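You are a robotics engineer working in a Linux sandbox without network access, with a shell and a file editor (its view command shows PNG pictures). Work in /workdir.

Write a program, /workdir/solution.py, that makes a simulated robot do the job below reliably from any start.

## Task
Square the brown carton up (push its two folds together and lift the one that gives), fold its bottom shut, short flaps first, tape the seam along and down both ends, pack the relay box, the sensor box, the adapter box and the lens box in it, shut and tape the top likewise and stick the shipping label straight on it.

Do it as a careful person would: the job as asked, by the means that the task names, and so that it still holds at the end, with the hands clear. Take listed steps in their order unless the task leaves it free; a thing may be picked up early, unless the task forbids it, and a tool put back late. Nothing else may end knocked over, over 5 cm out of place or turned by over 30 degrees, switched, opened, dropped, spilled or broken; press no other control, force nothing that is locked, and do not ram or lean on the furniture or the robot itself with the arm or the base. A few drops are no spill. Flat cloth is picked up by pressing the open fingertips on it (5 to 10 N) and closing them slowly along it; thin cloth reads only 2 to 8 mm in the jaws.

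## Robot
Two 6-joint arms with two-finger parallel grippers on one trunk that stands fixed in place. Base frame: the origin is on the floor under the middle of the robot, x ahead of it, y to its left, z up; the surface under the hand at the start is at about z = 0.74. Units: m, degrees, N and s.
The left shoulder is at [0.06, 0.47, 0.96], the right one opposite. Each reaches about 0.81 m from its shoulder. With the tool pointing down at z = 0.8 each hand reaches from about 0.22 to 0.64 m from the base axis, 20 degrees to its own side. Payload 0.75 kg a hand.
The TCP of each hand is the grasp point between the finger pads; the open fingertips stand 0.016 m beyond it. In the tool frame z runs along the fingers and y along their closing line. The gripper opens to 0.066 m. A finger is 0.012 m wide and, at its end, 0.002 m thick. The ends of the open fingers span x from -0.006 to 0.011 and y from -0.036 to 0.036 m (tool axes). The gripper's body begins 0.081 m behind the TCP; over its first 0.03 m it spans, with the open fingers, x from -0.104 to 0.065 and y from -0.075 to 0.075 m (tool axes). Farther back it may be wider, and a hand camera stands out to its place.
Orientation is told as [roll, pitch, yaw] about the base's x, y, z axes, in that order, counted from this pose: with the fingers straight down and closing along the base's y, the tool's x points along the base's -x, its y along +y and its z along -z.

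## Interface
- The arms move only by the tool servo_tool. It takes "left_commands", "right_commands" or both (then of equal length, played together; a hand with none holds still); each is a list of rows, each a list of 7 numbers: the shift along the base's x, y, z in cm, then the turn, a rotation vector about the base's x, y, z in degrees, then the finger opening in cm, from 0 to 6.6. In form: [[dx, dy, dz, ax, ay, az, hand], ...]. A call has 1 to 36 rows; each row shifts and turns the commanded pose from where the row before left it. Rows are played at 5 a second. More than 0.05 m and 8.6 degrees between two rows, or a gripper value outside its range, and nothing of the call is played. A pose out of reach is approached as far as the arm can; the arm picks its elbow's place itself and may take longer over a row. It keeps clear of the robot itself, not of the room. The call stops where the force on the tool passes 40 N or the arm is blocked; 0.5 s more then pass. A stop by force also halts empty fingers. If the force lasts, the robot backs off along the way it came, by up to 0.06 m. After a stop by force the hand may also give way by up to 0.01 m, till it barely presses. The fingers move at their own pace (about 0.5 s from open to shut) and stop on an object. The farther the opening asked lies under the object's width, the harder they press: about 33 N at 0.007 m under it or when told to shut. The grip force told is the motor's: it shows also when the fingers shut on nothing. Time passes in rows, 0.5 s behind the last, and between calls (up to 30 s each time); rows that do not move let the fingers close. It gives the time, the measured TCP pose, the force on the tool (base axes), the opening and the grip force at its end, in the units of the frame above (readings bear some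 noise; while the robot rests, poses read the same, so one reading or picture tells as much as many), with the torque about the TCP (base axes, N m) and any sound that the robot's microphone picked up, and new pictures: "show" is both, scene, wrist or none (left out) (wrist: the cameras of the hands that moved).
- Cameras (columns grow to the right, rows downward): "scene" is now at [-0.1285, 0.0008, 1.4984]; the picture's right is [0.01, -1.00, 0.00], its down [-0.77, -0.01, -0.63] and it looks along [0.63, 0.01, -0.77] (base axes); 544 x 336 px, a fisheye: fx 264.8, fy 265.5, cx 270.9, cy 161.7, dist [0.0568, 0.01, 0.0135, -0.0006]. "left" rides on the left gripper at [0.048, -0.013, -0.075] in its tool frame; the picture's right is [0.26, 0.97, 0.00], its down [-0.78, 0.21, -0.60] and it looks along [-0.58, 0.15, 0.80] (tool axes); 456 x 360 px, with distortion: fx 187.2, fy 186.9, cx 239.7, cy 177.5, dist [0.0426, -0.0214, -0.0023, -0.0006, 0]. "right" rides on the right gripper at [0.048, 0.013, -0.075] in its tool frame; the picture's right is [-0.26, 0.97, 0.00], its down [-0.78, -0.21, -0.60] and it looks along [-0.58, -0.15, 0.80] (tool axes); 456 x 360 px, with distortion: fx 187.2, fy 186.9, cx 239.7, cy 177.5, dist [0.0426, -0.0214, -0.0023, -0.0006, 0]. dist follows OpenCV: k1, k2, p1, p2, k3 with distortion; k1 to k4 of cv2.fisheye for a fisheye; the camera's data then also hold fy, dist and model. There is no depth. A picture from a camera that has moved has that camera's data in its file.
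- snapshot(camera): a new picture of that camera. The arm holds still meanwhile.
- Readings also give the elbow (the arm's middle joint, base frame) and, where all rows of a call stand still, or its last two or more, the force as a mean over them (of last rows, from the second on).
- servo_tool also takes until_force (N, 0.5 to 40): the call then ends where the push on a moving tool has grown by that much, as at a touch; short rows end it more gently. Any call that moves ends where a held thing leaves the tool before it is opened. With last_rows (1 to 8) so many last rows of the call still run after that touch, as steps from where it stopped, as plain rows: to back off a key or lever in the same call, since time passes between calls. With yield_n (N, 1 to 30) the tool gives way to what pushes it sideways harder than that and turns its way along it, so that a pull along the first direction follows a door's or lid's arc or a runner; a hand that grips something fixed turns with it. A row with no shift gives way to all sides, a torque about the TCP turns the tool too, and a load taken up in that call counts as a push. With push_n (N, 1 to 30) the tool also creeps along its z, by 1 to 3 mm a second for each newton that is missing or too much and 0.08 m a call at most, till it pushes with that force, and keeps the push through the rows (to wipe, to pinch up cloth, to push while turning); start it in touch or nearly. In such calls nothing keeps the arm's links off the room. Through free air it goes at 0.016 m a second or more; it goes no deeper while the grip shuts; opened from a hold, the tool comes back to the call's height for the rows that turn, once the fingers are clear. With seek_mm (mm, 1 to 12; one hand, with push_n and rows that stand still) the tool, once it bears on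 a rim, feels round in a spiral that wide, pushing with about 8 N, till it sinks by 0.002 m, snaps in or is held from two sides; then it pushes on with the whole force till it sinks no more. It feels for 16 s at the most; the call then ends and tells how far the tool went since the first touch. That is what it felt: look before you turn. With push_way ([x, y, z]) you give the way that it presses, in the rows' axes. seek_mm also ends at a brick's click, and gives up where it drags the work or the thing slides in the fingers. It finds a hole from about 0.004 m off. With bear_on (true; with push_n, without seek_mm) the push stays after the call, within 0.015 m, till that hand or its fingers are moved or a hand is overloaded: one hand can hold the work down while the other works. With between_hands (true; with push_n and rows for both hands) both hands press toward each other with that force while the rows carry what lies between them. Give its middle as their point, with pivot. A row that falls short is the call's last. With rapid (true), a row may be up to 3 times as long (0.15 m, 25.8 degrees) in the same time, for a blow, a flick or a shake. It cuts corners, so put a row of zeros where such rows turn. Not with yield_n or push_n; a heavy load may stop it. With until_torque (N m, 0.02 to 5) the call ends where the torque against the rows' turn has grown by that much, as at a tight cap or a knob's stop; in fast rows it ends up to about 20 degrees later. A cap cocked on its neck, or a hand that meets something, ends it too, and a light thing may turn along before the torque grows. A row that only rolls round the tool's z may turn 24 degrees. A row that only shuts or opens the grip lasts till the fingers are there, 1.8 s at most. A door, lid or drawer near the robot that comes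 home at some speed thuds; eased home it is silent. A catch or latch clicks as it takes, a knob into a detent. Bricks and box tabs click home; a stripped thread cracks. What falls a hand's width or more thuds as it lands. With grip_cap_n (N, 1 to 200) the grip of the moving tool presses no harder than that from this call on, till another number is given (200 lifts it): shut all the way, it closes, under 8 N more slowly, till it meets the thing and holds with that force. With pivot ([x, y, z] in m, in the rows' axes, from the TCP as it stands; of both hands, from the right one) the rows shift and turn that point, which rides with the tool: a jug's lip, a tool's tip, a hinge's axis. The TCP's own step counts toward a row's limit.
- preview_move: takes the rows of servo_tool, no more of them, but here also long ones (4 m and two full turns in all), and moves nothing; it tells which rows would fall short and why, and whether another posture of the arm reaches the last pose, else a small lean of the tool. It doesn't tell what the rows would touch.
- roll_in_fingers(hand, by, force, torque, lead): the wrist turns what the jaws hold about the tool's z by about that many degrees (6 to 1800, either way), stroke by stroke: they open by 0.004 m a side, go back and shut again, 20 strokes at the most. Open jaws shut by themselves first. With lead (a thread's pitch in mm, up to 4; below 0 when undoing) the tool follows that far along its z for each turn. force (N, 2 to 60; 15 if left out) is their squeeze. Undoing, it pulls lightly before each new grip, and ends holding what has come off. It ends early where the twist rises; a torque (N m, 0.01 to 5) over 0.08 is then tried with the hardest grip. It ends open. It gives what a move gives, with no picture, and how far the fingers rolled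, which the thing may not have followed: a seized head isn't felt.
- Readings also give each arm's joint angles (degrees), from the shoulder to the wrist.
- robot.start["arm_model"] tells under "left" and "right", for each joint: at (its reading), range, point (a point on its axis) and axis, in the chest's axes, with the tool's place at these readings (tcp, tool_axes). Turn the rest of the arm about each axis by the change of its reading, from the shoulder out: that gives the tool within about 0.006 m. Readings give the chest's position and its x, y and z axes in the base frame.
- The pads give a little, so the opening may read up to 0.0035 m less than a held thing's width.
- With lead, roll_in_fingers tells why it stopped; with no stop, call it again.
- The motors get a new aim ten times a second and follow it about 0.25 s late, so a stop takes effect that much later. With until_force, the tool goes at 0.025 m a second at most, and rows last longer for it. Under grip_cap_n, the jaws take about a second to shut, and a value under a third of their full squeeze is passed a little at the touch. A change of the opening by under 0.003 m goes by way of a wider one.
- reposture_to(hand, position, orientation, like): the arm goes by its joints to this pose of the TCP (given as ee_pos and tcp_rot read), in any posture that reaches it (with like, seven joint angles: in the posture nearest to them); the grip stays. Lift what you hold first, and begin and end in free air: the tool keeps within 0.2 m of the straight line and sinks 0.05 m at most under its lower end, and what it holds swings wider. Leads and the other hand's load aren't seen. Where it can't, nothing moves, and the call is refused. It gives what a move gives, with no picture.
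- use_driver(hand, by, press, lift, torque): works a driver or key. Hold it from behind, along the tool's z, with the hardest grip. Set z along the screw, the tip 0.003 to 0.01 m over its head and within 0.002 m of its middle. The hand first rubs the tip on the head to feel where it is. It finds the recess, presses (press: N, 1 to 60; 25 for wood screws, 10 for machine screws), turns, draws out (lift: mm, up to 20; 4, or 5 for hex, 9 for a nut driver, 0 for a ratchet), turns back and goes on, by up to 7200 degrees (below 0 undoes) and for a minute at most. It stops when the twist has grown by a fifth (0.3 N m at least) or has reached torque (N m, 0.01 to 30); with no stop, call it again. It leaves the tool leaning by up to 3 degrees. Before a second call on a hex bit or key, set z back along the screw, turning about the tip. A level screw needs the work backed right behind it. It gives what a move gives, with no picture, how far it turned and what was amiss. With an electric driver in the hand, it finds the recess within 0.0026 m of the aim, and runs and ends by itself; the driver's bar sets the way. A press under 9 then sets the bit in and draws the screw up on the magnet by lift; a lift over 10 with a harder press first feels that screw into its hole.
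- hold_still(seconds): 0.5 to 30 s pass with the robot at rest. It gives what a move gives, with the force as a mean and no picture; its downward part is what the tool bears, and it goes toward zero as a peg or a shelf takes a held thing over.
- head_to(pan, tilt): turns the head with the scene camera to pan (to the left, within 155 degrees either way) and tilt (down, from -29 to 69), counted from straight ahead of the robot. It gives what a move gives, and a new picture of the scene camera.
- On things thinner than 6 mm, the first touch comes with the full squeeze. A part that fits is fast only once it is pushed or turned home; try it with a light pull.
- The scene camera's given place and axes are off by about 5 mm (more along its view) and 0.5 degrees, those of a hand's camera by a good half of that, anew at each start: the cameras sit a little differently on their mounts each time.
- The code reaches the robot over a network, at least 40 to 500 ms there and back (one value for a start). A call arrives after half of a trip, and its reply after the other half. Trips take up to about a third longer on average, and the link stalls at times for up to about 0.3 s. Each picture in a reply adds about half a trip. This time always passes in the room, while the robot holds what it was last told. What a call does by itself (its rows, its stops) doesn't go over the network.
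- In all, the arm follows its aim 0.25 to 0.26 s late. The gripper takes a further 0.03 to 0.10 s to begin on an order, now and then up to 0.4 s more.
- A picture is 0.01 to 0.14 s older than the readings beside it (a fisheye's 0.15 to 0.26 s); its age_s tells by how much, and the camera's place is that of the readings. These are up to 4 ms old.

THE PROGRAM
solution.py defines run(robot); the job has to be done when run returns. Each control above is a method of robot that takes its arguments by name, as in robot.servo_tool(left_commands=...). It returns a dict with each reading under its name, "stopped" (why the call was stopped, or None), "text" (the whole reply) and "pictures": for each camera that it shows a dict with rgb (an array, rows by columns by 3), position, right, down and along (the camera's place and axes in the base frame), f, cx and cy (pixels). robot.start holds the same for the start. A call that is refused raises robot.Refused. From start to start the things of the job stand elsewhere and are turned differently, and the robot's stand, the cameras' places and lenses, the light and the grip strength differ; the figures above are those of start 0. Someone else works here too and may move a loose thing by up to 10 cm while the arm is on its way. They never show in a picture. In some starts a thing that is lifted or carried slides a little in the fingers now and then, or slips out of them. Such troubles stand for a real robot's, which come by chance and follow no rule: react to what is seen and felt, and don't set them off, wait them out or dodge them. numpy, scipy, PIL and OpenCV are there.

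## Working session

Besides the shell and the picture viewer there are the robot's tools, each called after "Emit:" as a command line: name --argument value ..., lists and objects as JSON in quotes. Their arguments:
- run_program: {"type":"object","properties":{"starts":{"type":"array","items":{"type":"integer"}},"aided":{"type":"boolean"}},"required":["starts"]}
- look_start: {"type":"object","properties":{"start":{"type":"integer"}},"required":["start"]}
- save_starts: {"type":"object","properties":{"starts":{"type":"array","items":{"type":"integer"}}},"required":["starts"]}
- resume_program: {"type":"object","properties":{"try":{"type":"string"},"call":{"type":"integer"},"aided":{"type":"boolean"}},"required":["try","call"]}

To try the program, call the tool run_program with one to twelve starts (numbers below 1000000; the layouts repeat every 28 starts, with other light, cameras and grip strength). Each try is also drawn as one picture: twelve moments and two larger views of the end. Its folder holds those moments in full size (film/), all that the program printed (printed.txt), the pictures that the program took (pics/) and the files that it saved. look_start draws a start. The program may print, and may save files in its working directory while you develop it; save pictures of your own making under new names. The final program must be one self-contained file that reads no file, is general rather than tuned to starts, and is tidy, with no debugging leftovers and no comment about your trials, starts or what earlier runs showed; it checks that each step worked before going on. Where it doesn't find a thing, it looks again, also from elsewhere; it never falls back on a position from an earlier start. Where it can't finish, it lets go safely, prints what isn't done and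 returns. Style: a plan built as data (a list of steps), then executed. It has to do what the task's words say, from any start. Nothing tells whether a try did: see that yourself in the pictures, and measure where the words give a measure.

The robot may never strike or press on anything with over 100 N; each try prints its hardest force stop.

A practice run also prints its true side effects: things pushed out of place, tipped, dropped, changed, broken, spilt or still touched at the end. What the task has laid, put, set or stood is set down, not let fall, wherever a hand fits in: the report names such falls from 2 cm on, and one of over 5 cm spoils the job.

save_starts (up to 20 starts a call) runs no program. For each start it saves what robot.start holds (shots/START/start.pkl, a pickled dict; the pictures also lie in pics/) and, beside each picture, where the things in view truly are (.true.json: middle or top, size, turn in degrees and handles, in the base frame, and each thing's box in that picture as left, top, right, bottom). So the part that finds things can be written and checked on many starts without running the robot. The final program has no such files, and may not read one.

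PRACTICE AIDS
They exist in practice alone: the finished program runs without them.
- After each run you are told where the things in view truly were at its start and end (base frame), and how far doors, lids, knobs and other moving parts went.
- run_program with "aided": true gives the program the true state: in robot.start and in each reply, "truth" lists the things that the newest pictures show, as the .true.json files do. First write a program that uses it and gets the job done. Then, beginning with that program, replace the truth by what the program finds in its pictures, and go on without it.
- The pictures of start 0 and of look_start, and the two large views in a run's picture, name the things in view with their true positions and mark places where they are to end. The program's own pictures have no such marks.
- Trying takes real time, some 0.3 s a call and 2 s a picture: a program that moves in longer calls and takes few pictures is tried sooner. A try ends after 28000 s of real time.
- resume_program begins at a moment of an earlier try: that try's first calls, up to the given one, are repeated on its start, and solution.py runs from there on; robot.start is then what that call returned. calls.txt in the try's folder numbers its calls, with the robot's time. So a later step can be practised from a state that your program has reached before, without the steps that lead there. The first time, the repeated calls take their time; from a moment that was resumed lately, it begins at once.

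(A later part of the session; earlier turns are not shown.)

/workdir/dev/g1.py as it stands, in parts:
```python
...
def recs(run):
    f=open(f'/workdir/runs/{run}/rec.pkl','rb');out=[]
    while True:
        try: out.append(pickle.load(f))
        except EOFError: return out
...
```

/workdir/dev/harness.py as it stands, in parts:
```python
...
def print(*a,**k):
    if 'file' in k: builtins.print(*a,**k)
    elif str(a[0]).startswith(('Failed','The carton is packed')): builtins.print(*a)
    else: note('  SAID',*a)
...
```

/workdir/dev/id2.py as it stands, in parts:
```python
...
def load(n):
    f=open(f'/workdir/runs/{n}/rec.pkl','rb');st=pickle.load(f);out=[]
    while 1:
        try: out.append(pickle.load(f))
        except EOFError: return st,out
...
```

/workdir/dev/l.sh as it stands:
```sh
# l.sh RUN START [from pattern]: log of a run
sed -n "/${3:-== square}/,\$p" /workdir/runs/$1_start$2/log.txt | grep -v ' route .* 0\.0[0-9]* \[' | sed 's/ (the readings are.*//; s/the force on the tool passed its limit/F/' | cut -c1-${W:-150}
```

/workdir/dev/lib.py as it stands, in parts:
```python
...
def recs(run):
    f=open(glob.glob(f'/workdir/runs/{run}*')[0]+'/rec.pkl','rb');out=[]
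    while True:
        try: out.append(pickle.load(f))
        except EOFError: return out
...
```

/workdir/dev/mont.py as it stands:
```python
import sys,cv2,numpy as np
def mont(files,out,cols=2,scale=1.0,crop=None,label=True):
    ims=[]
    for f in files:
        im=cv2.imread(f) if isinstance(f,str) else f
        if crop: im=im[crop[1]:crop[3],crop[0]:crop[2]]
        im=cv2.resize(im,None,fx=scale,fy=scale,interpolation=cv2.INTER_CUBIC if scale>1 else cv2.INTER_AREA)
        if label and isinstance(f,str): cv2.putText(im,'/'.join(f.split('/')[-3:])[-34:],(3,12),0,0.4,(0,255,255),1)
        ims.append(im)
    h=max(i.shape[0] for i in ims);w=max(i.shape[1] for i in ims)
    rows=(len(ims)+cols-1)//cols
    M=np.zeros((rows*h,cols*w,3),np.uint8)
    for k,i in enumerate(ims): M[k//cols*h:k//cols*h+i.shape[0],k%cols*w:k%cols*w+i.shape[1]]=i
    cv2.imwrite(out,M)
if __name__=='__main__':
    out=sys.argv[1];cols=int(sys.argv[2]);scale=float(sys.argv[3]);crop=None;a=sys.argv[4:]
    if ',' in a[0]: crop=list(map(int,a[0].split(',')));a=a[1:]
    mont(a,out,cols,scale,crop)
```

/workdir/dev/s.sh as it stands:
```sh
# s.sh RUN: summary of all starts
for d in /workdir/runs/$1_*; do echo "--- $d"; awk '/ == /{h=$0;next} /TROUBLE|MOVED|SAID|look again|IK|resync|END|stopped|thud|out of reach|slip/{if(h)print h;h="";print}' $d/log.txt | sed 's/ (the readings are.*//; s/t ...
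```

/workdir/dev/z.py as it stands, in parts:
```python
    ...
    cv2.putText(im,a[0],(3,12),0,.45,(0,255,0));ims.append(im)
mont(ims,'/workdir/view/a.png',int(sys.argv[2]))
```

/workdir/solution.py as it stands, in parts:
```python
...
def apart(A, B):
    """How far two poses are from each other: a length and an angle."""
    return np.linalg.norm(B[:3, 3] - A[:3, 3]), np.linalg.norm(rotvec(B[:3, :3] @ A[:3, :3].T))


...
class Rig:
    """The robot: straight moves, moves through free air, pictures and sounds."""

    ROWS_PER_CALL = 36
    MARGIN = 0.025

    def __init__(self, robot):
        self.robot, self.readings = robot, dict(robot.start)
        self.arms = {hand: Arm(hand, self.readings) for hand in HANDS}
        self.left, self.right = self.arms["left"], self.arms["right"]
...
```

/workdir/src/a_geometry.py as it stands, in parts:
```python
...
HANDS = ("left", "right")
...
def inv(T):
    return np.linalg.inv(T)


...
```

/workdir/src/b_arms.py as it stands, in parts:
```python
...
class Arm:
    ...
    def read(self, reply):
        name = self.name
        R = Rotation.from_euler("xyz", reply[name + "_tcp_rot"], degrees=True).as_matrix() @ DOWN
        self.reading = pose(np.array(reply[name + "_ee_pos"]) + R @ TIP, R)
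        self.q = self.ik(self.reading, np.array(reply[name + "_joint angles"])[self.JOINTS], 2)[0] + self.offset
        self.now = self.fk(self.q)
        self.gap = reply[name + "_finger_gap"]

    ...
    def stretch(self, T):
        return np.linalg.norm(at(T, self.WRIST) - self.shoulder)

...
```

```bash
cd /workdir && W=130 sh dev/l.sh 047 10 "== square" | grep -v SAID | head -48; echo; W=130 sh dev/l.sh 047 5 "== square" | head -14
```

```text
#45 == square the carton up t=91 17:35:31
#48   see carton (443.1 -36.7 740.0 y18.2) q0.89 n179  bb:0 bt:0 bw:178 ft:0 lb:0 lt:0 lw:2 rb:-0 rt:-0 rw:2
#50   see carton (393.1 -39.1 740.0 y1.2) q0.89 n133  bb:0 bt:0 bw:178 fb:0 lb:0 lt:0 lw:2 rb:0 rt:0 rw:2
#53   see carton (393.4 -38.9 740.0 y1.5) q0.94 n147  bb:0 bt:0 bw:178 ft:0 lb:0 lt:0 lw:2 rb:0 rt:0 rw:2
#55   see carton (386.7 -40.3 740.0 y-0.2) q0.98 n141  bb:0 bt:0 bw:178 fb:0 lb:0 lt:0 lw:2 rb:0 rt:0 rw:2
#58   see carton (386.7 -40.4 740.0 y-0.5) q0.91 n171  bb:0 bt:0 bw:178 lb:0 lt:0 lw:2 rb:0 rt:0 rw:2
#59   ! ['stopped in row 12 (right hand): F at 40 N
#61   see carton (380.9 -44.1 740.0 y1.4) q0.93 n176  bt:0 bw:178 ft:0 lb:0 lt:0 lw:2 rb:0 rt:0 rw:2
#62 resync left [0.011 1.145] [ 46.  31.  90.  19.  44. -54.] [ 47.  32.  91.  19.  44. -55.]
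#65   see carton (380.8 -43.9 740.0 y1.5) q0.96 n150  bb:0 bt:0 bw:178 ft:0 lb:0 lt:0 lw:2 rb:0 rt:0 rw:2
#67   see carton (386.2 -42.7 740.0 y0.3) q0.96 n148  bb:0 bt:0 bw:178 ft:0 lb:0 lt:0 lw:2 rb:0 rt:0 rw:2
#70   see carton (386.3 -42.7 740.0 y-0.0) q0.94 n176  bb:0 bt:0 bw:178 lb:0 lt:0 lw:2 rb:0 rt:0 rw:2
#71   grips [ -4.7 162.7   7.8]F10 [  -0.5 -164.8   18.8]F8
#72   grips [ -4.  160.7   7.7]F6 [   0.5 -153.8   70.4]F8
#73 opening [(130, 2), (70.5, 2), (101, 11.0), (53, 22)] 2.0
#76   see carton (376.0 -36.7 740.0 y7.6) q0.96 n173  bb:0 bw:178 ft:0 lb:0 lt:0 lw:2 rb:0 rt:0 rw:2
#79   see carton (374.8 -35.8 740.0 y8.4) q0.88 n134  bb:0 bt:0 bw:178 ft:0 lb:0 lt:0 lw:2 rb:0 rt:0 rw:2
#81   see carton (387.5 -43.1 740.0 y0.8) q0.94 n146  bb:0 bt:0 bw:178 ft:0 lb:0 lt:0 lw:2 rb:0 rt:0 rw:2
#84   see carton (387.3 -43.0 740.0 y0.8) q0.92 n173  bb:0 bt:0 bw:178 lb:0 lt:0 lw:2 rb:0 rt:0 rw:2
#85   grips [ -0.5 176.1   3.3]F18 [   3.3 -176.8   11.9]F21
#86   grips [ -0.  175.7   2.9]F20 [   5.2 -163.9   68.6]F14
#87 opening [(53, 2), (31.5, 2), (54, 11.0), (87, 22)] 25.2
#88   grips [ -0.7 176.2   3.2]F14 [   4.9 -153.1   87.4]F10
#89   grips [ -0.7 169.8   5.5]F14 [   3.8 -151.8  105.9]F8
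#90   grips [ -0.2 152.6   5.9]F5 [   4.9 -155.   124.6]F8
#91   grips [  1.7 127.3   8.3]F15 [   6.3 -159.   140.2]F8
#92   grips [  0.6 101.   10.8]F14 [   5.  -160.7  151.6]F7
#93   grips [ -1.3 100.9  10.6]F4 [   3.3 -135.4  154.8]F14
#94   grips [ -0.5 101.5  11.3]F4 [   5.1 -127.6  152.8]F16
#96   83: bb:-0 bt:0 bw:154 lb:0 lt:-1 lw:26 rb:0 rt:0 rw:26
#101   see carton (312.4 -47.9 740.0 y5.0) q0.30 n75 err [-67. -97.] 0 bb:-0 bt:0 bw:154 lb:0 lt:-1 lw:26 rb:0 rt:0 rw:26
#101 look again for carton
#106   see carton (312.4 -44.1 740.0 y4.9) q0.37 n74 err [-67. -93.] -0 bb:-0 bw:154 fb:1 lb:0 lt:-1 lw:26 rb:0 rw:26
#108   see carton (382.3 -42.8 740.0 y5.6) q0.15 n35 err [  3. -92.] 1 bb:-0 bt:0 bw:154 fb:1 lb:0 lt:-1 lw:26 rb:0
#108 TROUBLE the carton is not to be seen as it should be
#113   see carton (310.9 -38.2 740.0 y5.7) q0.32 n47 err [-69. -88.] 1 bb:-0 bt:0 bw:154 fb:1 ft:1 lb:0 lt:-1 lw:26 rb:0
#113 look again for carton
#118   see carton (312.4 -47.7 740.0 y5.0) q0.22 n74 err [-67. -97.] 0 bb:-0 bw:154 fb:1 lb:0 lt:-1 lw:26 rb:0
#120   see carton (383.5 -42.5 740.0 y6.2) q0.30 n78 err [  4. -92.] 1 bb:-0 bt:0 bw:154 fb:1 lb:0 lt:-1 lw:26 rb:0
#120 TROUBLE the carton is not to be seen as it should be
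#125   see carton (379.5 47.6 740.0 y4.1) q0.29 n51 err [-0. -1.] -1 bb:-0 bt:0 bw:154 fb:1 ft:1 lb:0 lt:-1 lw:26 rb:0
#125 look again for carton
#130   see carton (312.6 -48.2 740.0 y5.0) q0.33 n76 err [-67. -97.] -0 bb:-0 bw:154 fb:1 lb:0 lt:-1 lw:26 rb:0
#132   see carton (307.2 -59.5 740.0 y5.1) q0.41 n98 err [ -73. -109.] 0 bb:-0 bt:0 bw:154 fb:1 lb:0 lt:-1 lw:26 rb:0
#132 TROUBLE the carton is not to be seen as it should be
#134 END t=304 17:41:04

#44 == square the carton up t=82 17:35:16
#47   see carton (373.9 -49.3 740.0 y-18.7) q0.91 n138  bb:0 bt:0 bw:178 fb:0 lb:0 lt:0 lw:2 rb:-0 rt:-0 rw:2
#49   see carton (387.2 -32.5 740.0 y-1.4) q0.99 n143  bb:0 bt:-0 bw:178 fb:0 lb:0 lt:0 lw:2 rb:0 rt:0 rw:2
#52   see carton (387.1 -32.3 740.0 y-1.4) q0.95 n146  bb:0 bt:-0 bw:178 fb:0 lb:0 lt:0 lw:2 rb:0 rt:0 rw:2
#54   see carton (386.5 -31.4 740.0 y-0.5) q0.98 n140  bb:0 bt:-0 bw:178 fb:0 lb:0 lt:0 lw:2 rb:0 rt:0 rw:2
#57   see carton (386.5 -31.5 740.0 y-0.5) q0.96 n146  bb:0 bt:-0 bw:178 ft:0 lb:0 lt:0 lw:2 rb:0 rt:0 rw:2
#59   see carton (386.6 -32.1 740.0 y-0.4) q0.97 n138  bb:0 bt:-0 bw:178 fb:0 lb:0 lt:0 lw:2 rb:0 rt:0 rw:2
#62   see carton (386.6 -32.2 740.0 y-0.5) q0.98 n184  bb:0 bt:-0 bw:178 lb:0 lt:0 lw:2 rb:0 rt:0 rw:2
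#63   ! ['stopped in row 11 (right hand): F at 41 N
#63   SAID The folds could not be pushed together: a move was stopped (stopped in row 11 (right hand): F at 41 N).
#65   see carton (386.6 -32.2 740.0 y-0.5) q0.97 n182  bt:-0 bw:178 ft:0 lb:0 lt:0 lw:2 rb:0 rt:0 rw:2
#68   see carton (386.6 -32.0 740.0 y-0.4) q0.93 n147  bb:0 bt:-0 bw:178 ft:0 lb:0 lt:0 lw:2 rb:0 rt:0 rw:2
#70   see carton (386.9 -32.0 740.0 y-1.4) q0.89 n135  bb:0 bt:-0 bw:178 fb:0 lb:0 lt:0 lw:2 rb:0 rt:0 rw:2
#71 resync left [0.01  1.035] [ 44.  31.  90.  20.  46. -59.] [ 44.  32.  91.  21.  45. -60.]
```

```bash
cd /workdir && cat > dev/calls.py <<'E'
"""calls.py RUN_START FROM TO: what the calls did"""
exec(open('/workdir/dev/lib.py').read())
R=recs(sys.argv[1])
for k in range(int(sys.argv[2]),int(sys.argv[3])+1):
    n,kw,r=R[k];s=f'{k} {n[:5]} '
    if n=='snapshot': print(s,kw['camera']);continue
    for h in HANDS:
        c=kw.get(h+'_commands')
        if c: s+=f"{h[0]}{len(c)} {(np.array(r[h+'_ee_pos'])*1000).round().astype(int).tolist()} r{np.round(r[h+'_tcp_rot']).astype(int).tolist()} F{np.round(r[h+'_wrist_force']).astype(int).tolist()} g{r[h+'_finger_gap']*1000:.0f} "
    print(s,(r['stopped'] or '')[:28],*[l for l in r['text'].split('\n') if l.startswith('heard')])
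E
python3 dev/calls.py 047_start2 263 272; python3 dev/calls.py 047_start9 274 281;python3 dev/calls.py 047_start22 302 308
```

```text
263 servo l12 [326, 12, 798] r[-13, 9, -73] F[1, -2, 9] g47  
264 servo l13 [335, 18, 998] r[-11, 1, -73] F[2, -3, -5] g54  
265 snaps  left
266 servo l18 [317, 118, 950] r[-25, 0, 19] F[9, -10, 0] g0  
267 servo r8 [410, -152, 952] r[26, 1, 16] F[-11, -8, -1] g0  
268 snaps  scene
269 servo l21 [342, 50, 837] r[-5, 0, 19] F[-5, 9, 3] g0 r21 [389, -85, 838] r[5, 0, 16] F[-9, -11, 5] g0  
270 hold_  
271 servo l7 [341, 48, 965] r[-15, 0, 19] F[0, -2, -6] g0 r7 [386, -84, 966] r[16, 0, 16] F[0, -2, -8] g0  
272 servo l20 [395, 189, 892] r[89, 60, -163] F[4, 0, 5] g50  
274 servo l2 [335, 89, 891] r[-2, -41, -79] F[7, -7, -6] g66  
275 servo l5 [287, 261, 908] r[4, -33, -88] F[9, -7, -4] g66  
276 servo r9 [352, 30, 1029] r[21, -42, 9] F[-5, -15, -7] g22   heard: rip
277 servo r5 [349, 42, 1004] r[18, -42, 10] F[-6, -15, -6] g22  
278 servo r2 [349, 43, 1000] r[18, -42, 10] F[-5, -15, -4] g22  
279 servo r3 [352, 34, 997] r[23, -42, 7] F[6, 16, 0] g22  
280 servo r4 [356, 17, 992] r[32, -42, 2] F[4, 12, 5] g22  
281 servo l5 [284, 278, 997] r[5, -32, -88] F[1, 1, -6] g66  
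302 servo l2 [332, 88, 889] r[0, -42, -82] F[7, -8, -6] g66  
303 servo l5 [291, 266, 906] r[6, -34, -90] F[9, -6, -4] g66  
304 servo r9 [343, 29, 1032] r[27, -34, 2] F[-7, -16, -8] g22   heard: rip
305 servo r5 [340, 40, 1007] r[26, -34, 3] F[-4, -12, -4] g22  
306 servo r2 [340, 43, 1002] r[25, -35, 3] F[-5, -15, -4] g22   heard: snap
307 servo r14 [450, -256, 1078] r[28, -35, 2] F[12, 7, -2] g22  
308 snaps  scene
```

```bash
cd /workdir && sed -i "s#f=open(glob.glob(f'/workdir/runs/{run}\*')\[0\]#f=open(sorted(glob.glob(f'/workdir/runs/{run}*'))[0]#" dev/lib.py && python3 dev/calls.py 047_start2 263 272; python3 dev/calls.py 047_start10 59 60;python3 dev/calls.py 047_start10 71 72; python3 dev/calls.py 047_start10 85 86;python3 dev/calls.py 047_start5 63 63; for s in 1 2 4 5 9 15 22; do grep grips runs/047_start$s/log.txt | head -1; done; python3 - <<'E'
exec(open('/workdir/dev/lib.py').read())
for run,k in(('047_start10',59),('047_start5',63),('047_start2',266)):
    R=recs(run);print(R[k][2]['stopped']);print(np.round(R[k][1]['right_commands'],1)[:,:3].tolist())
E
```

```text
263 snaps  scene
264 servo l13 [444, 119, 888] r[93, 61, -158] F[-7, 4, 8] g2 r13 [364, -12, 840] r[3, 0, 16] F[3, 5, 6] g66  
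265 servo l22 [386, 102, 879] r[-91, 36, 20] F[7, -4, 12] g3  
266 servo r7 [350, -20, 855] r[0, 4, 16] F[6, 10, 3] g60  stopped in row 7 (right hand
267 servo r7 [347, -14, 964] r[5, -1, 16] F[0, -1, -7] g60  
268 servo l20 [378, 98, 872] r[-91, 24, 19] F[1, 0, 4] g2 r20 [277, -13, 925] r[-7, -39, 109] F[0, 1, 7] g60  
269 servo r16 [361, 8, 888] r[-34, -33, 123] F[-9, -9, 4] g60  
270 servo l12 [364, 146, 879] r[-93, 22, 18] F[6, -5, -11] g12 r12 [372, 15, 879] r[-1, -39, 106] F[-10, -10, 10] g60  
271 servo l2 [366, 147, 920] r[-93, 22, 18] F[6, -3, -11] g66  
272 servo l28 [347, 75, 871] r[-1, -41, -82] F[4, -3, 7] g66  
59 servo l12 [388, 133, 762] r[0, -15, -88] F[4, -6, 0] g28 r12 [378, -238, 760] r[-1, -32, 95] F[0, 3, 0] g28  stopped in row 12 (right han
60 servo l5 [397, 144, 839] r[0, -16, -87] F[2, 0, -8] g28 r5 [378, -244, 834] r[-1, -31, 96] F[-2, 1, -9] g28  
71 servo l11 [385, 122, 767] r[0, -16, -87] F[-6, 7, 5] g28 r11 [378, -226, 771] r[0, -14, 97] F[-7, -4, 2] g28  
72 servo l11 [386, 120, 767] r[0, -16, -88] F[4, -3, 3] g28 r11 [380, -217, 822] r[0, -14, 97] F[-1, -2, -8] g28  
85 servo l11 [388, 135, 762] r[0, -15, -85] F[-3, 17, 5] g28 r11 [383, -235, 763] r[0, -30, 97] F[-10, -19, 5] g28  
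86 servo l11 [388, 134, 762] r[0, -15, -85] F[-8, 18, 5] g28 r11 [386, -226, 818] r[0, -24, 97] F[-3, -13, -6] g28  
63 servo l12 [393, 160, 758] r[2, -12, -96] F[5, -4, 4] g29 r12 [389, -233, 755] r[-4, -29, 95] F[1, 1, -2] g30  stopped in row 11 (right han
#53   grips [  1.5 176.9   3.7]F21 [   0.2 -174.9    7.8]F18
#58   grips [  2.3 177.6   4.3]F27 [   1.3 -175.6    7.2]F21
#63   grips [  0.2 176.9   4.2]F25 [   2.1 -177.7    7.7]F24
#86   grips [ -2.1 174.8   4. ]F17 [  -1.3 -176.2    9.3]F25
#53   grips [ -1.2 175.5   2.8]F21 [   4.  -176.7    8.2]F21
#64   grips [ -1.5 175.5   2.9]F20 [  -0.2 -174.7    7.8]F19
#53   grips [  3.8 176.5   5.8]F29 [   2.1 -178.1    7.5]F25
stopped in row 12 (right hand): the force on the tool passed its limit at 40 N (the readings are from after the stop); the commanded pose is now the measured one
[[-0.3, -0.3, -2.8], [-0.1, -0.1, -1.4], [-0.1, -0.1, -1.4], [0.2, 0.1, -0.9], [0.5, 0.2, -0.7], [0.0, 0.0, -1.0], [-0.1, 0.3, -0.0], [0.0, 0.1, -0.0], [-0.1, 0.4, 0.1], [-0.1, 0.4, 0.1], [-0.1, 0.4, 0.1], [-0.1, 0.4, 0.1]]
stopped in row 11 (right hand): the force on the tool passed its limit at 41 N (the readings are from after the stop); the commanded pose is now the measured one
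[[-0.4, -0.6, -3.0], [-0.1, -0.4, -1.6], [-0.2, -0.4, -1.6], [0.2, 0.1, -0.9], [0.5, 0.2, -0.7], [-0.0, -0.0, -1.0], [-0.1, 0.3, 0.0], [0.0, 0.2, 0.0], [-0.1, 0.4, 0.1], [-0.1, 0.4, 0.1], [-0.1, 0.4, 0.1], [-0.2, 0.4, 0.1]]
stopped in row 7 (right hand): the force on the tool passed its limit at 40 N (the readings are from after the stop); the commanded pose is now the measured one
[[0.2, 0.7, 4.0], [-0.2, -0.0, 0.9], [-0.3, -0.2, 1.7], [-0.3, -0.2, 1.6], [-0.3, -0.2, 1.6], [-0.3, -0.2, 2.2], [-0.3, -0.2, 2.2]]
```

```bash
cd /workdir && ls runs/047_start2 | head; cp solution.py dev/sol047.py; cat > dev/replay.py <<'E'
"""replay.py SOLUTION RUN FROM TO [hook.py]: runs a program on recorded replies; prints now-goal after each move"""
import os,sys,pickle,numpy as np
sol,run,A,B=sys.argv[1],sys.argv[2],int(sys.argv[3]),int(sys.argv[4])
f=open(f'/workdir/runs/{run}/rec.pkl','rb');src=open('/workdir/'+sol).read();hook=open(sys.argv[5]).read() if sys.argv[5:] else ''
os.makedirs('/tmp/rp'+run,exist_ok=True);os.chdir('/tmp/rp'+run)
G={};exec(compile(src,sol,'exec'),G);P=print;globals().update(G);print=P
class Done(BaseException): pass
class Fake:
    Refused=KeyError;n=0
    def __init__(s): s.start=pickle.load(f)
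    def __getattr__(s,name):
        def call(**kw):
            Fake.n+=1
            if Fake.n>B: raise Done
            n,k,r=pickle.load(f);assert n==name,(Fake.n,n,name);Fake.kw=kw;return r
        return call
_t=Rig.take
def report(s,r):
    if 'pictures' in r and 'camera' in Fake.kw: return
    print(Fake.n,*[f"{h[0]} {(a.now[:3,3]*1e3).round().astype(int).tolist()} err{((a.now-a.goal)[:3,3]*1e3).round().astype(int).tolist()} {apart(a.now,a.goal)[1]:.0f}d q5={a.q[4]:.0f}" for h,a in s.arms.items() if h+'_commands' in Fake.kw or Fake.kw.get('hand')==h],'STOP'*bool(r['stopped']))
def take(s,r):
    _t(s,r)
    if Fake.n>=A: report(s,r)
    return r
Rig.take=take
exec(hook)
try: G['run'](Fake())
except Done: pass
E
(python3 dev/replay.py dev/sol047.py 047_start10 58 72 > /tmp/a.txt 2>&1 &  time python3 dev/replay.py dev/sol047.py 047_start2 261 275; cat /tmp/a.txt)
```

```text
calls.txt
film
film.png
log.txt
pics
printed.txt
rec.pkl
solution.py
261 l [415, 175, 893] err[0, 1, -4] 1d q5=81 
262 r [358, -21, 949] err[1, -1, -3] 0d q5=94 
264 l [438, 94, 886] err[1, -1, -1] 1d q5=73 r [361, -22, 822] err[3, 0, -3] 1d q5=73 
265 l [376, 77, 876] err[4, 3, 1] 2d q5=77 
266 r [347, -30, 838] err[3, -5, -100] 6d q5=82 STOP
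267 r [345, -23, 945] err[1, 2, 7] 2d q5=88 
268 l [368, 74, 869] err[1, 1, 3] 2d q5=78 r [268, -11, 904] err[3, 2, 12] 2d q5=40 
269 r [354, 17, 870] err[0, 3, 7] 2d q5=19 
270 l [355, 122, 877] err[4, -1, 11] 2d q5=85 r [361, 17, 857] err[4, 1, 9] 1d q5=52 
271 l [357, 123, 918] err[6, 0, 12] 2d q5=80 
272 l [341, 62, 855] err[1, 0, 6] 3d q5=28 
273 r [360, -41, 935] err[3, 4, 8] 1d q5=61 
274 r [305, -377, 1046] err[5, 3, 6] 1d q5=86 
275 r [299, -382, 1040] err[-1, -2, 0] 1d q5=86 
59 l [385, 140, 741] err[-3, -8, 0] 1d q5=37 r [388, -231, 744] err[2, -4, 1] 1d q5=32 STOP
60 l [395, 152, 818] err[7, -1, 7] 1d q5=47 r [389, -234, 820] err[4, -1, 7] 1d q5=40 
62 l [384, 62, 826] err[6, -2, 9] 1d q5=44 
63 l [383, 59, 822] err[4, -4, 5] 1d q5=44 
64 r [385, -154, 823] err[1, -2, 5] 1d q5=41 
66 l [387, 68, 810] err[2, 0, -1] 0d q5=44 r [388, -148, 819] err[3, 0, 6] 1d q5=41 
68 l [384, 143, 816] err[-1, -2, -1] 0d q5=41 
69 r [390, -231, 821] err[3, 0, 4] 1d q5=41 
71 l [382, 128, 746] err[-5, -17, 5] 2d q5=37 r [386, -216, 757] err[0, 15, 9] 2d q5=33 
72 l [383, 126, 746] err[-4, -19, 5] 2d q5=37 r [387, -205, 808] err[1, 14, 11] 2d q5=40 
real	1m25.072s
user	1m47.097s
sys	0m1.738s
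```

```bash
cd /workdir && cat > /tmp/h.py <<'E'
def report(s,r):
    if 'right_commands' in Fake.kw and s.right.holds is s.gun:
        K=inv(s.carton.top)@s.right.now@inv(s.gun_grip);K0=inv(s.carton.top)@s.right.goal@inv(s.gun_grip)
        print(Fake.n,'roller',(K[:3,3]*1e3).round(),'aim',(K0[:3,3]*1e3).round(),'lean %.1f'%np.degrees(np.arctan2(K[1,0],-K[2,0])),'q',s.right.q.round(),'%.2f'%s.right.stretch(s.right.now),[l for l in r['text'].split('\n') if l.startswith('heard')])
E
(python3 dev/replay.py dev/sol047.py 047_start9 273 285 /tmp/h.py > /tmp/a.txt 2>&1 &  python3 dev/replay.py dev/sol047.py 047_start22 301 306 /tmp/h.py; sleep 5; cat /tmp/a.txt); for s in 22 1 2 4 5 9; do python3 - $s <<'E'
import sys;exec(open('/workdir/dev/lib.py').read())
R=recs('047_start'+sys.argv[1]);o=[]
for k,x in enumerate(R[1:],1):
    if 'snap' in ' '.join(l for l in x[2]['text'].split('\n') if l.startswith('heard')): o.append((k,len(x[1].get('right_commands',[])),len(R[k-1][1].get('right_commands',[]))))
print(sys.argv[1],o)
E
done
```

```text
301 roller [ 0. -2. 10.] aim [ 0. -0. 13.] lean 1.4 q [ 61.  13.  83. -28.  56.  52.] 0.49 ['heard: rip, rip']
304 roller [ -1. 145.  11.] aim [ -0. 145.  13.] lean 19.2 q [ 65.  18.  81. -22.  43.  64.] 0.50 ['heard: rip']
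305 roller [  0. 152. -16.] aim [  0. 150. -16.] lean 17.7 q [ 67.  21.  81. -25.  42.  66.] 0.50 []
306 roller [  1. 154. -22.] aim [ -0. 149. -26.] lean 17.2 q [ 67.  22.  80. -27.  42.  67.] 0.50 ['heard: snap']
273 roller [ 1. -2. 11.] aim [-0. -0. 13.] lean 2.0 q [ 62.  12.  86. -33.  55.  60.] 0.48 ['heard: rip, rip']
276 roller [ -1. 145.  10.] aim [ -0. 145.  13.] lean 19.8 q [ 66.  19.  82. -30.  42.  74.] 0.49 ['heard: rip']
277 roller [ -0. 152. -18.] aim [ -0. 150. -16.] lean 18.1 q [ 68.  23.  81. -33.  41.  77.] 0.50 []
278 roller [  0. 152. -21.] aim [  0. 149. -26.] lean 17.8 q [ 68.  23.  81. -34.  41.  77.] 0.50 []
279 roller [  2. 153. -19.] aim [  0. 147. -30.] lean 21.5 q [ 66.  21.  86. -35.  35.  80.] 0.48 []
280 roller [  4. 154. -11.] aim [ -0. 145. -34.] lean 28.1 q [ 63.  17.  95. -37.  24.  86.] 0.45 []
282 roller [-15. 144.  70.] aim [-13. 144.  75.] lean 27.7 q [ 64.  10.  89. -26.  37.  73.] 0.47 []
285 roller [  -1. -191.   12.] aim [  -0. -190.   20.] lean 39.3 q [ -1.  -2. 124.  71.  44. -50.] 0.33 ['heard: snap']
22 [(116, 5, 9), (151, 5, 9), (306, 2, 5), (335, 28, 3), (342, 2, 5)]
1 [(116, 5, 9), (151, 5, 9)]
2 [(121, 5, 9), (156, 5, 9)]
4 [(126, 5, 9), (161, 5, 9)]
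5 [(149, 5, 9), (184, 5, 9), (319, 6, 0), (336, 2, 5), (376, 6, 0), (397, 6, 0), (412, 9, 0)]
9 [(116, 5, 9), (151, 5, 9), (285, 19, 0), (303, 6, 0), (324, 6, 0)]
```

```bash
cd /workdir && cat > /tmp/t.py <<'E'
exec(open('/workdir/dev/lib.py').read())
ims=[]
for run,k in(('047_start9',286),('047_start22',308),('047_start22',118),('047_start22',344),('047_start5',322),('047_start22',153)):
    R=recs(run)
    while R[k][0]!='snapshot' or R[k][1]['camera']!='scene': k+=1
    im=np.array(R[k][2]['pictures']['scene']['rgb'])[95:225,205:365,::-1];im=cv2.resize(im,None,fx=3,fy=3,interpolation=cv2.INTER_CUBIC);cv2.putText(im,f'{run[9:]} #{k}',(5,20),0,.7,(0,0,255),2);ims.append(im)
cv2.imwrite('/workdir/view/a.png',np.vstack([np.hstack(ims[:3]),np.hstack(ims[3:])]))
E
python3 /tmp/t.py
```

```text
(no output)
```

View /workdir/view/a.png

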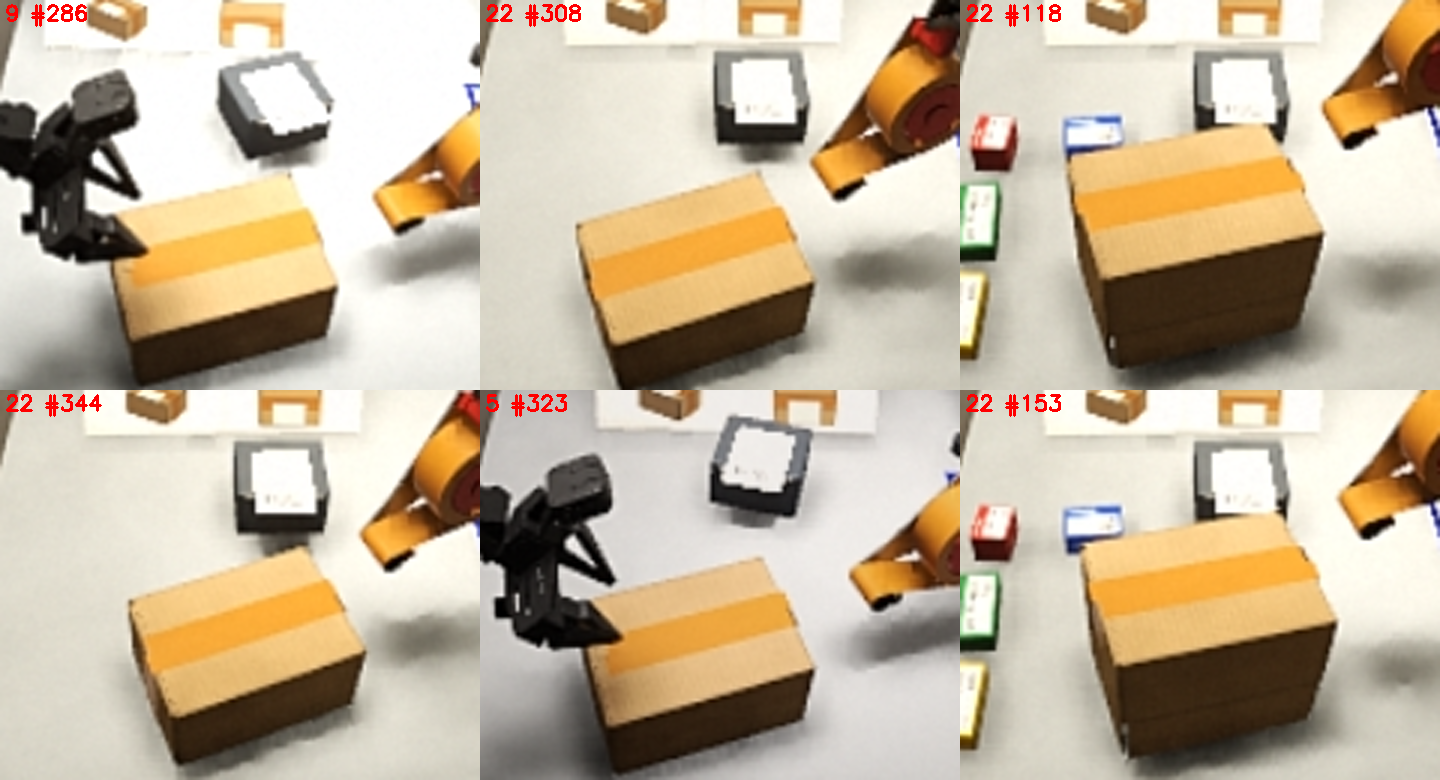

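View /workdir/runs/047_start22/film.png

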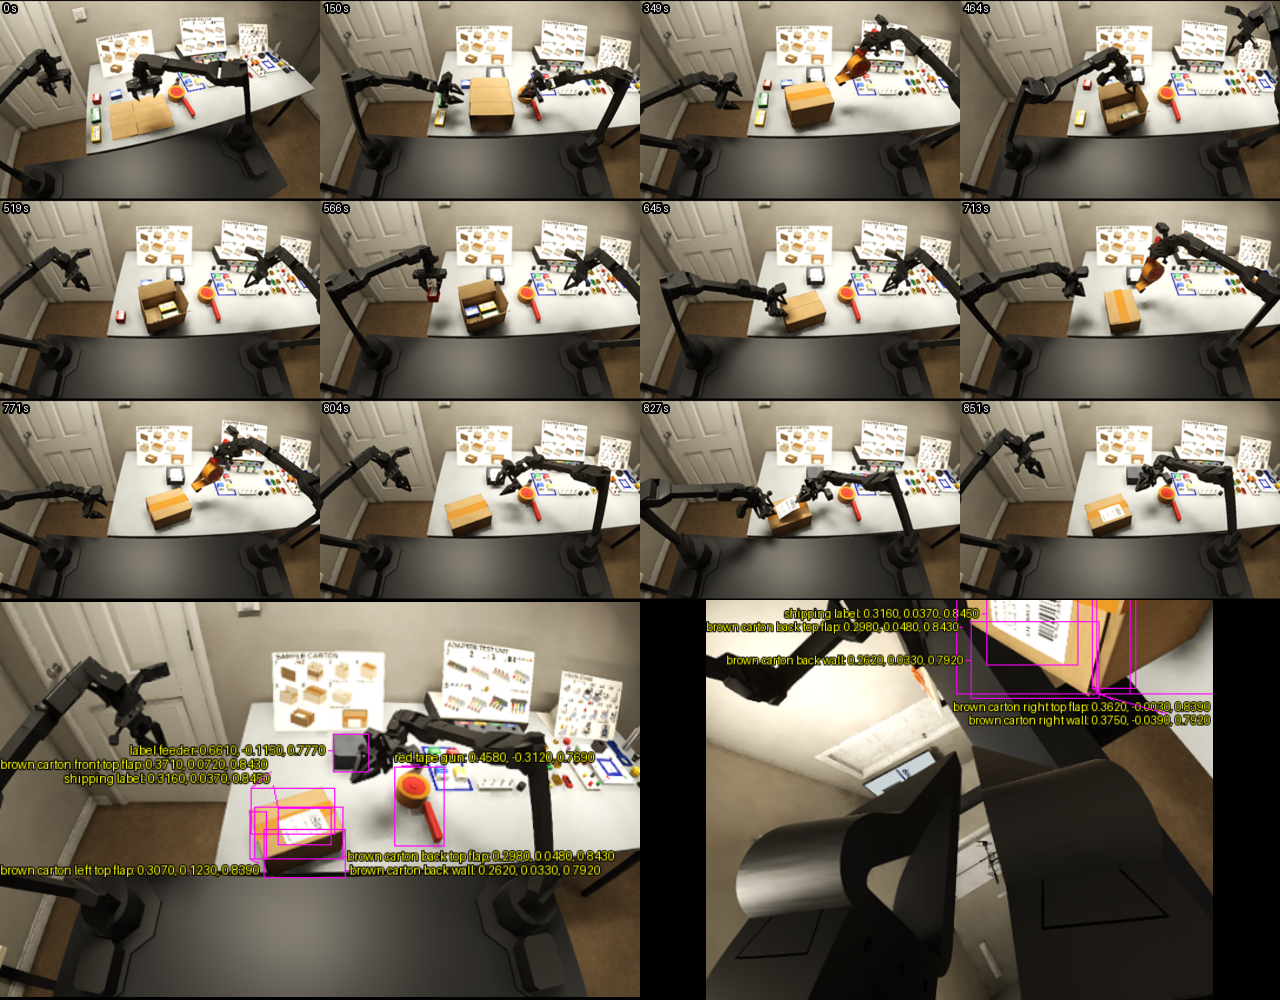

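```bash
cd /workdir && python3 dev/calls.py 047_start22 331 338; W=110 sh dev/l.sh 047 22 "== tape the top seam from the other" | cut -c1-110; ls runs/047_start22/pics | tail -22 | tr '\n' ' '; for s in 22 1 2 4 5 9; do grep -E " wall | press " runs/047_start$s/log.txt | sed 's/#[0-9]* *//; s/heard://' | tr -s ' ' | tr '\n' ' ' | cut -c1-420; echo; done
```

```text
331 servo r5 [508, -362, 879] r[66, -18, -16] F[2, 0, 0] g22  
332 snaps  right
333 servo l4 [350, 28, 863] r[0, -42, -82] F[-3, 6, 24] g66 r4 [498, -342, 875] r[66, -18, -18] F[13, -5, -13] g22  
334 servo l3 [350, 28, 862] r[0, -42, -82] F[-7, 11, 25] g66 r3 [497, -340, 876] r[66, -18, -18] F[11, -6, -10] g22   heard: rip
335 servo l28 [350, 28, 863] r[0, -42, -82] F[-3, 7, 20] g66 r28 [435, -190, 1068] r[8, -40, 14] F[-9, -9, -10] g22   heard: snap, rip, snap, rip, rip
336 snaps  right
337 servo r14 [396, -87, 1053] r[6, -38, 16] F[-6, -12, -1] g22   heard: rip, rip
338 servo l2 [350, 47, 890] r[0, -42, -82] F[8, -10, -5] g66  
#326 == tape the top seam from the other end t=735 17:54:08
#329   see carton (380.6 -52.5 740.0 y21.3) q0.92 n121 err [1. 2.] 0 bb:90 bt:90 bw:88 ft:90 lb:90 lt:90 lw:92
#332   held [-184.   32.  -11.] g49 tw-0.2 q0.69 gap21.8 [ 2. -1. -3.]
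#333    wall [  -2. -122.  -48.] 
#334    press [  -3. -120.  -47.] heard: rip
#335   ! ['heard: snap, rip, snap, rip, rip']
#336   held [-185.   33.  -12.] g51 tw-0.2 q0.70 gap21.8 [ 3. -3. -2.]
#337   ! ['heard: rip, rip']
#337    middle [-0. -1. 10.] heard: rip, rip
#342   ! ['heard: snap']
#344   see carton (380.8 -53.0 740.0 y21.4) q0.96 n138 err [1. 2.] 0 bt:90 bw:88 ft:90 lb:90 lt:90 lw:92 rt:90
#344 == put the tape gun back t=771 17:55:07
#346   held [-185.   31.  -11.] g52 tw0.4 q0.68 gap21.8 [-0. -2. -5.]
#351   see tape gun (605.1 -350.8 769.0 y4.6) q0.93 n89 err [ 2. -1.] -0
#351 == make room for the label t=790 17:55:28
#354   see carton (380.8 -52.9 740.0 y21.4) q0.97 n139 err [1. 2.] 0 bb:90 bt:90 bw:88 fb:90 ft:90 rb:90 rt:90
#356   see carton (334.8 59.0 740.0 y22.5) q0.94 n134 err [-0.  2.] 1 bb:90 bt:90 bw:88 fb:90 ft:90 lt:90 rb:9
#356 == take the label t=802 17:55:45
#357   see label (637.6 -114.1 815.0 y-0.1) q0.86 n51 err [3. 1.] -0
#359   see label (635.5 -114.8 815.0 y0.0) q0.97 n66 err [1. 0.] 0
#360 == stick the label on t=813 17:55:58
#361   see carton (334.8 59.0 740.0 y22.6) q0.93 n133 err [-0.  2.] 1 bt:90 ft:90 lt:90 lw:92 rb:90 rt:90 rw:9
#364   see carton (334.8 59.8 740.0 y22.7) q0.76 n85 err [-0.  3.] 1 bb:90 bt:90 bw:88 ft:90 lb:90 lt:90 lw:92
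#368 label (312.0 59.8 899.1 y109.6) 0.61 twist -2.4 [0.313, 0.057, 0.896] 20.0
#375   see carton (335.2 59.5 740.0 y22.8) q0.92 n140  bt:90 bw:88 ft:90 lt:90 lw:92 rt:90 rw:92
#376 label on (6.2 -3.2 0.0 y-0.0) 1.0
#376 == clear the hands t=847 17:56:56
#377 END t=851 17:56:57
381_scene.json 381_scene.png 383_scene.json 383_scene.png 384_scene.json 384_scene.png 386_scene.json 386_scene.png 388_scene.json 388_scene.png 391_scene.json 391_scene.png 393_scene.json 393_scene.png 394_scene.json 394_scene.png 395_left.json 395_left.png 402_scene.json 402_scene.png 403_scene.json 403_scene.png wall [ -1. -122. -47.]  press [ -2. -121. -46.] rip wall [ -2. -122. -45.]  press [ -2. -119. -45.] rip wall [ -2. -120. -48.]  press [ -4. -119. -48.] rip wall [ -2. -122. -48.]  press [ -3. -120. -47.] rip 

wall [ -3. -122. -46.]  press [ -5. -119. -45.] rip wall [ -2. -123. -44.]  press [ -6. -118. -45.] rip 

wall [ -1. -123. -43.]  press [ -4. -120. -46.] rip wall [ -2. -123. -48.]  press [ -2. -121. -48.] rip 

wall [ -2. -123. -46.]  press [ -2. -122. -45.] rip wall [ -2. -123. -47.]  press [ -1. -121. -47.] rip wall [ 0. -122. -40.]  press [ 0. -121. -40.]  press [ 1. -120. -39.]  press [ -3. -119. -37.]  press [ -5. -117. -33.]  press [ -9. -115. -30.]  wall [ 1. -122. -38.]  press [ 2. -122. -39.]  press [ 2. -121. -38.]  press [ -3. -120. -38.]  press [ -3. -118. -34.]  press [ -5. -117. -31.]  wall [ -1. -122. -39.]  

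wall [ -2. -121. -44.]  press [ -3. -119. -43.] rip wall [ -2. -122. -42.]  press [ -2. -119. -43.] rip wall [ -1. -122. -44.]  press [ -2. -119. -44.] rip wall [ -4. -121. -42.]  press [ -2. -120. -42.] rip wall [ -2. -121. -44.]  press [ -2. -119. -44.] rip wall [ -4. -121. -44.]  press [ -4. -119. -44.] rip wall [ -4. -121. -43.]  press [ -3. -118. -43.] rip 

wall [ -1. -121. -47.]  press [ -2. -118. -48.] rip wall [ -3. -121. -48.]  press [ -5. -119. -48.] rip wall [ -5. -121. -48.]  press [ -6. -119. -48.] rip wall [ -4. -121. -48.]  press [ -5. -120. -48.] rip wall [ -5. -122. -47.]  press [ -6. -119. -48.] rip 
```

```bash
cd /workdir && cat > /tmp/t.py <<'E'
exec(open('/workdir/dev/lib.py').read())
ims=[]
for run,k,c in(('047_start22',332,'right'),('047_start9',289,'right'),('047_start5',382,'right'),('047_start22',314,'scene'),('047_start22',124,'scene'),('047_start22',376,'scene')):
    R=recs(run)
    while R[k][0]!='snapshot' or R[k][1]['camera']!=c: k+=1
    im=np.array(R[k][2]['pictures'][c]['rgb'])[:,:,::-1]
    if c=='scene': im=cv2.resize(im[115:235,190:342],None,fx=3,fy=3,interpolation=cv2.INTER_CUBIC)
    im=im.copy();cv2.putText(im,f'{run[9:]} #{k}',(5,20),0,.7,(0,0,255),2);ims.append(im)
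cv2.imwrite('/workdir/view/a.png',np.vstack([np.hstack(ims[:3]),np.hstack(ims[3:])]))
E
python3 /tmp/t.py
```

```text
(no output)
```

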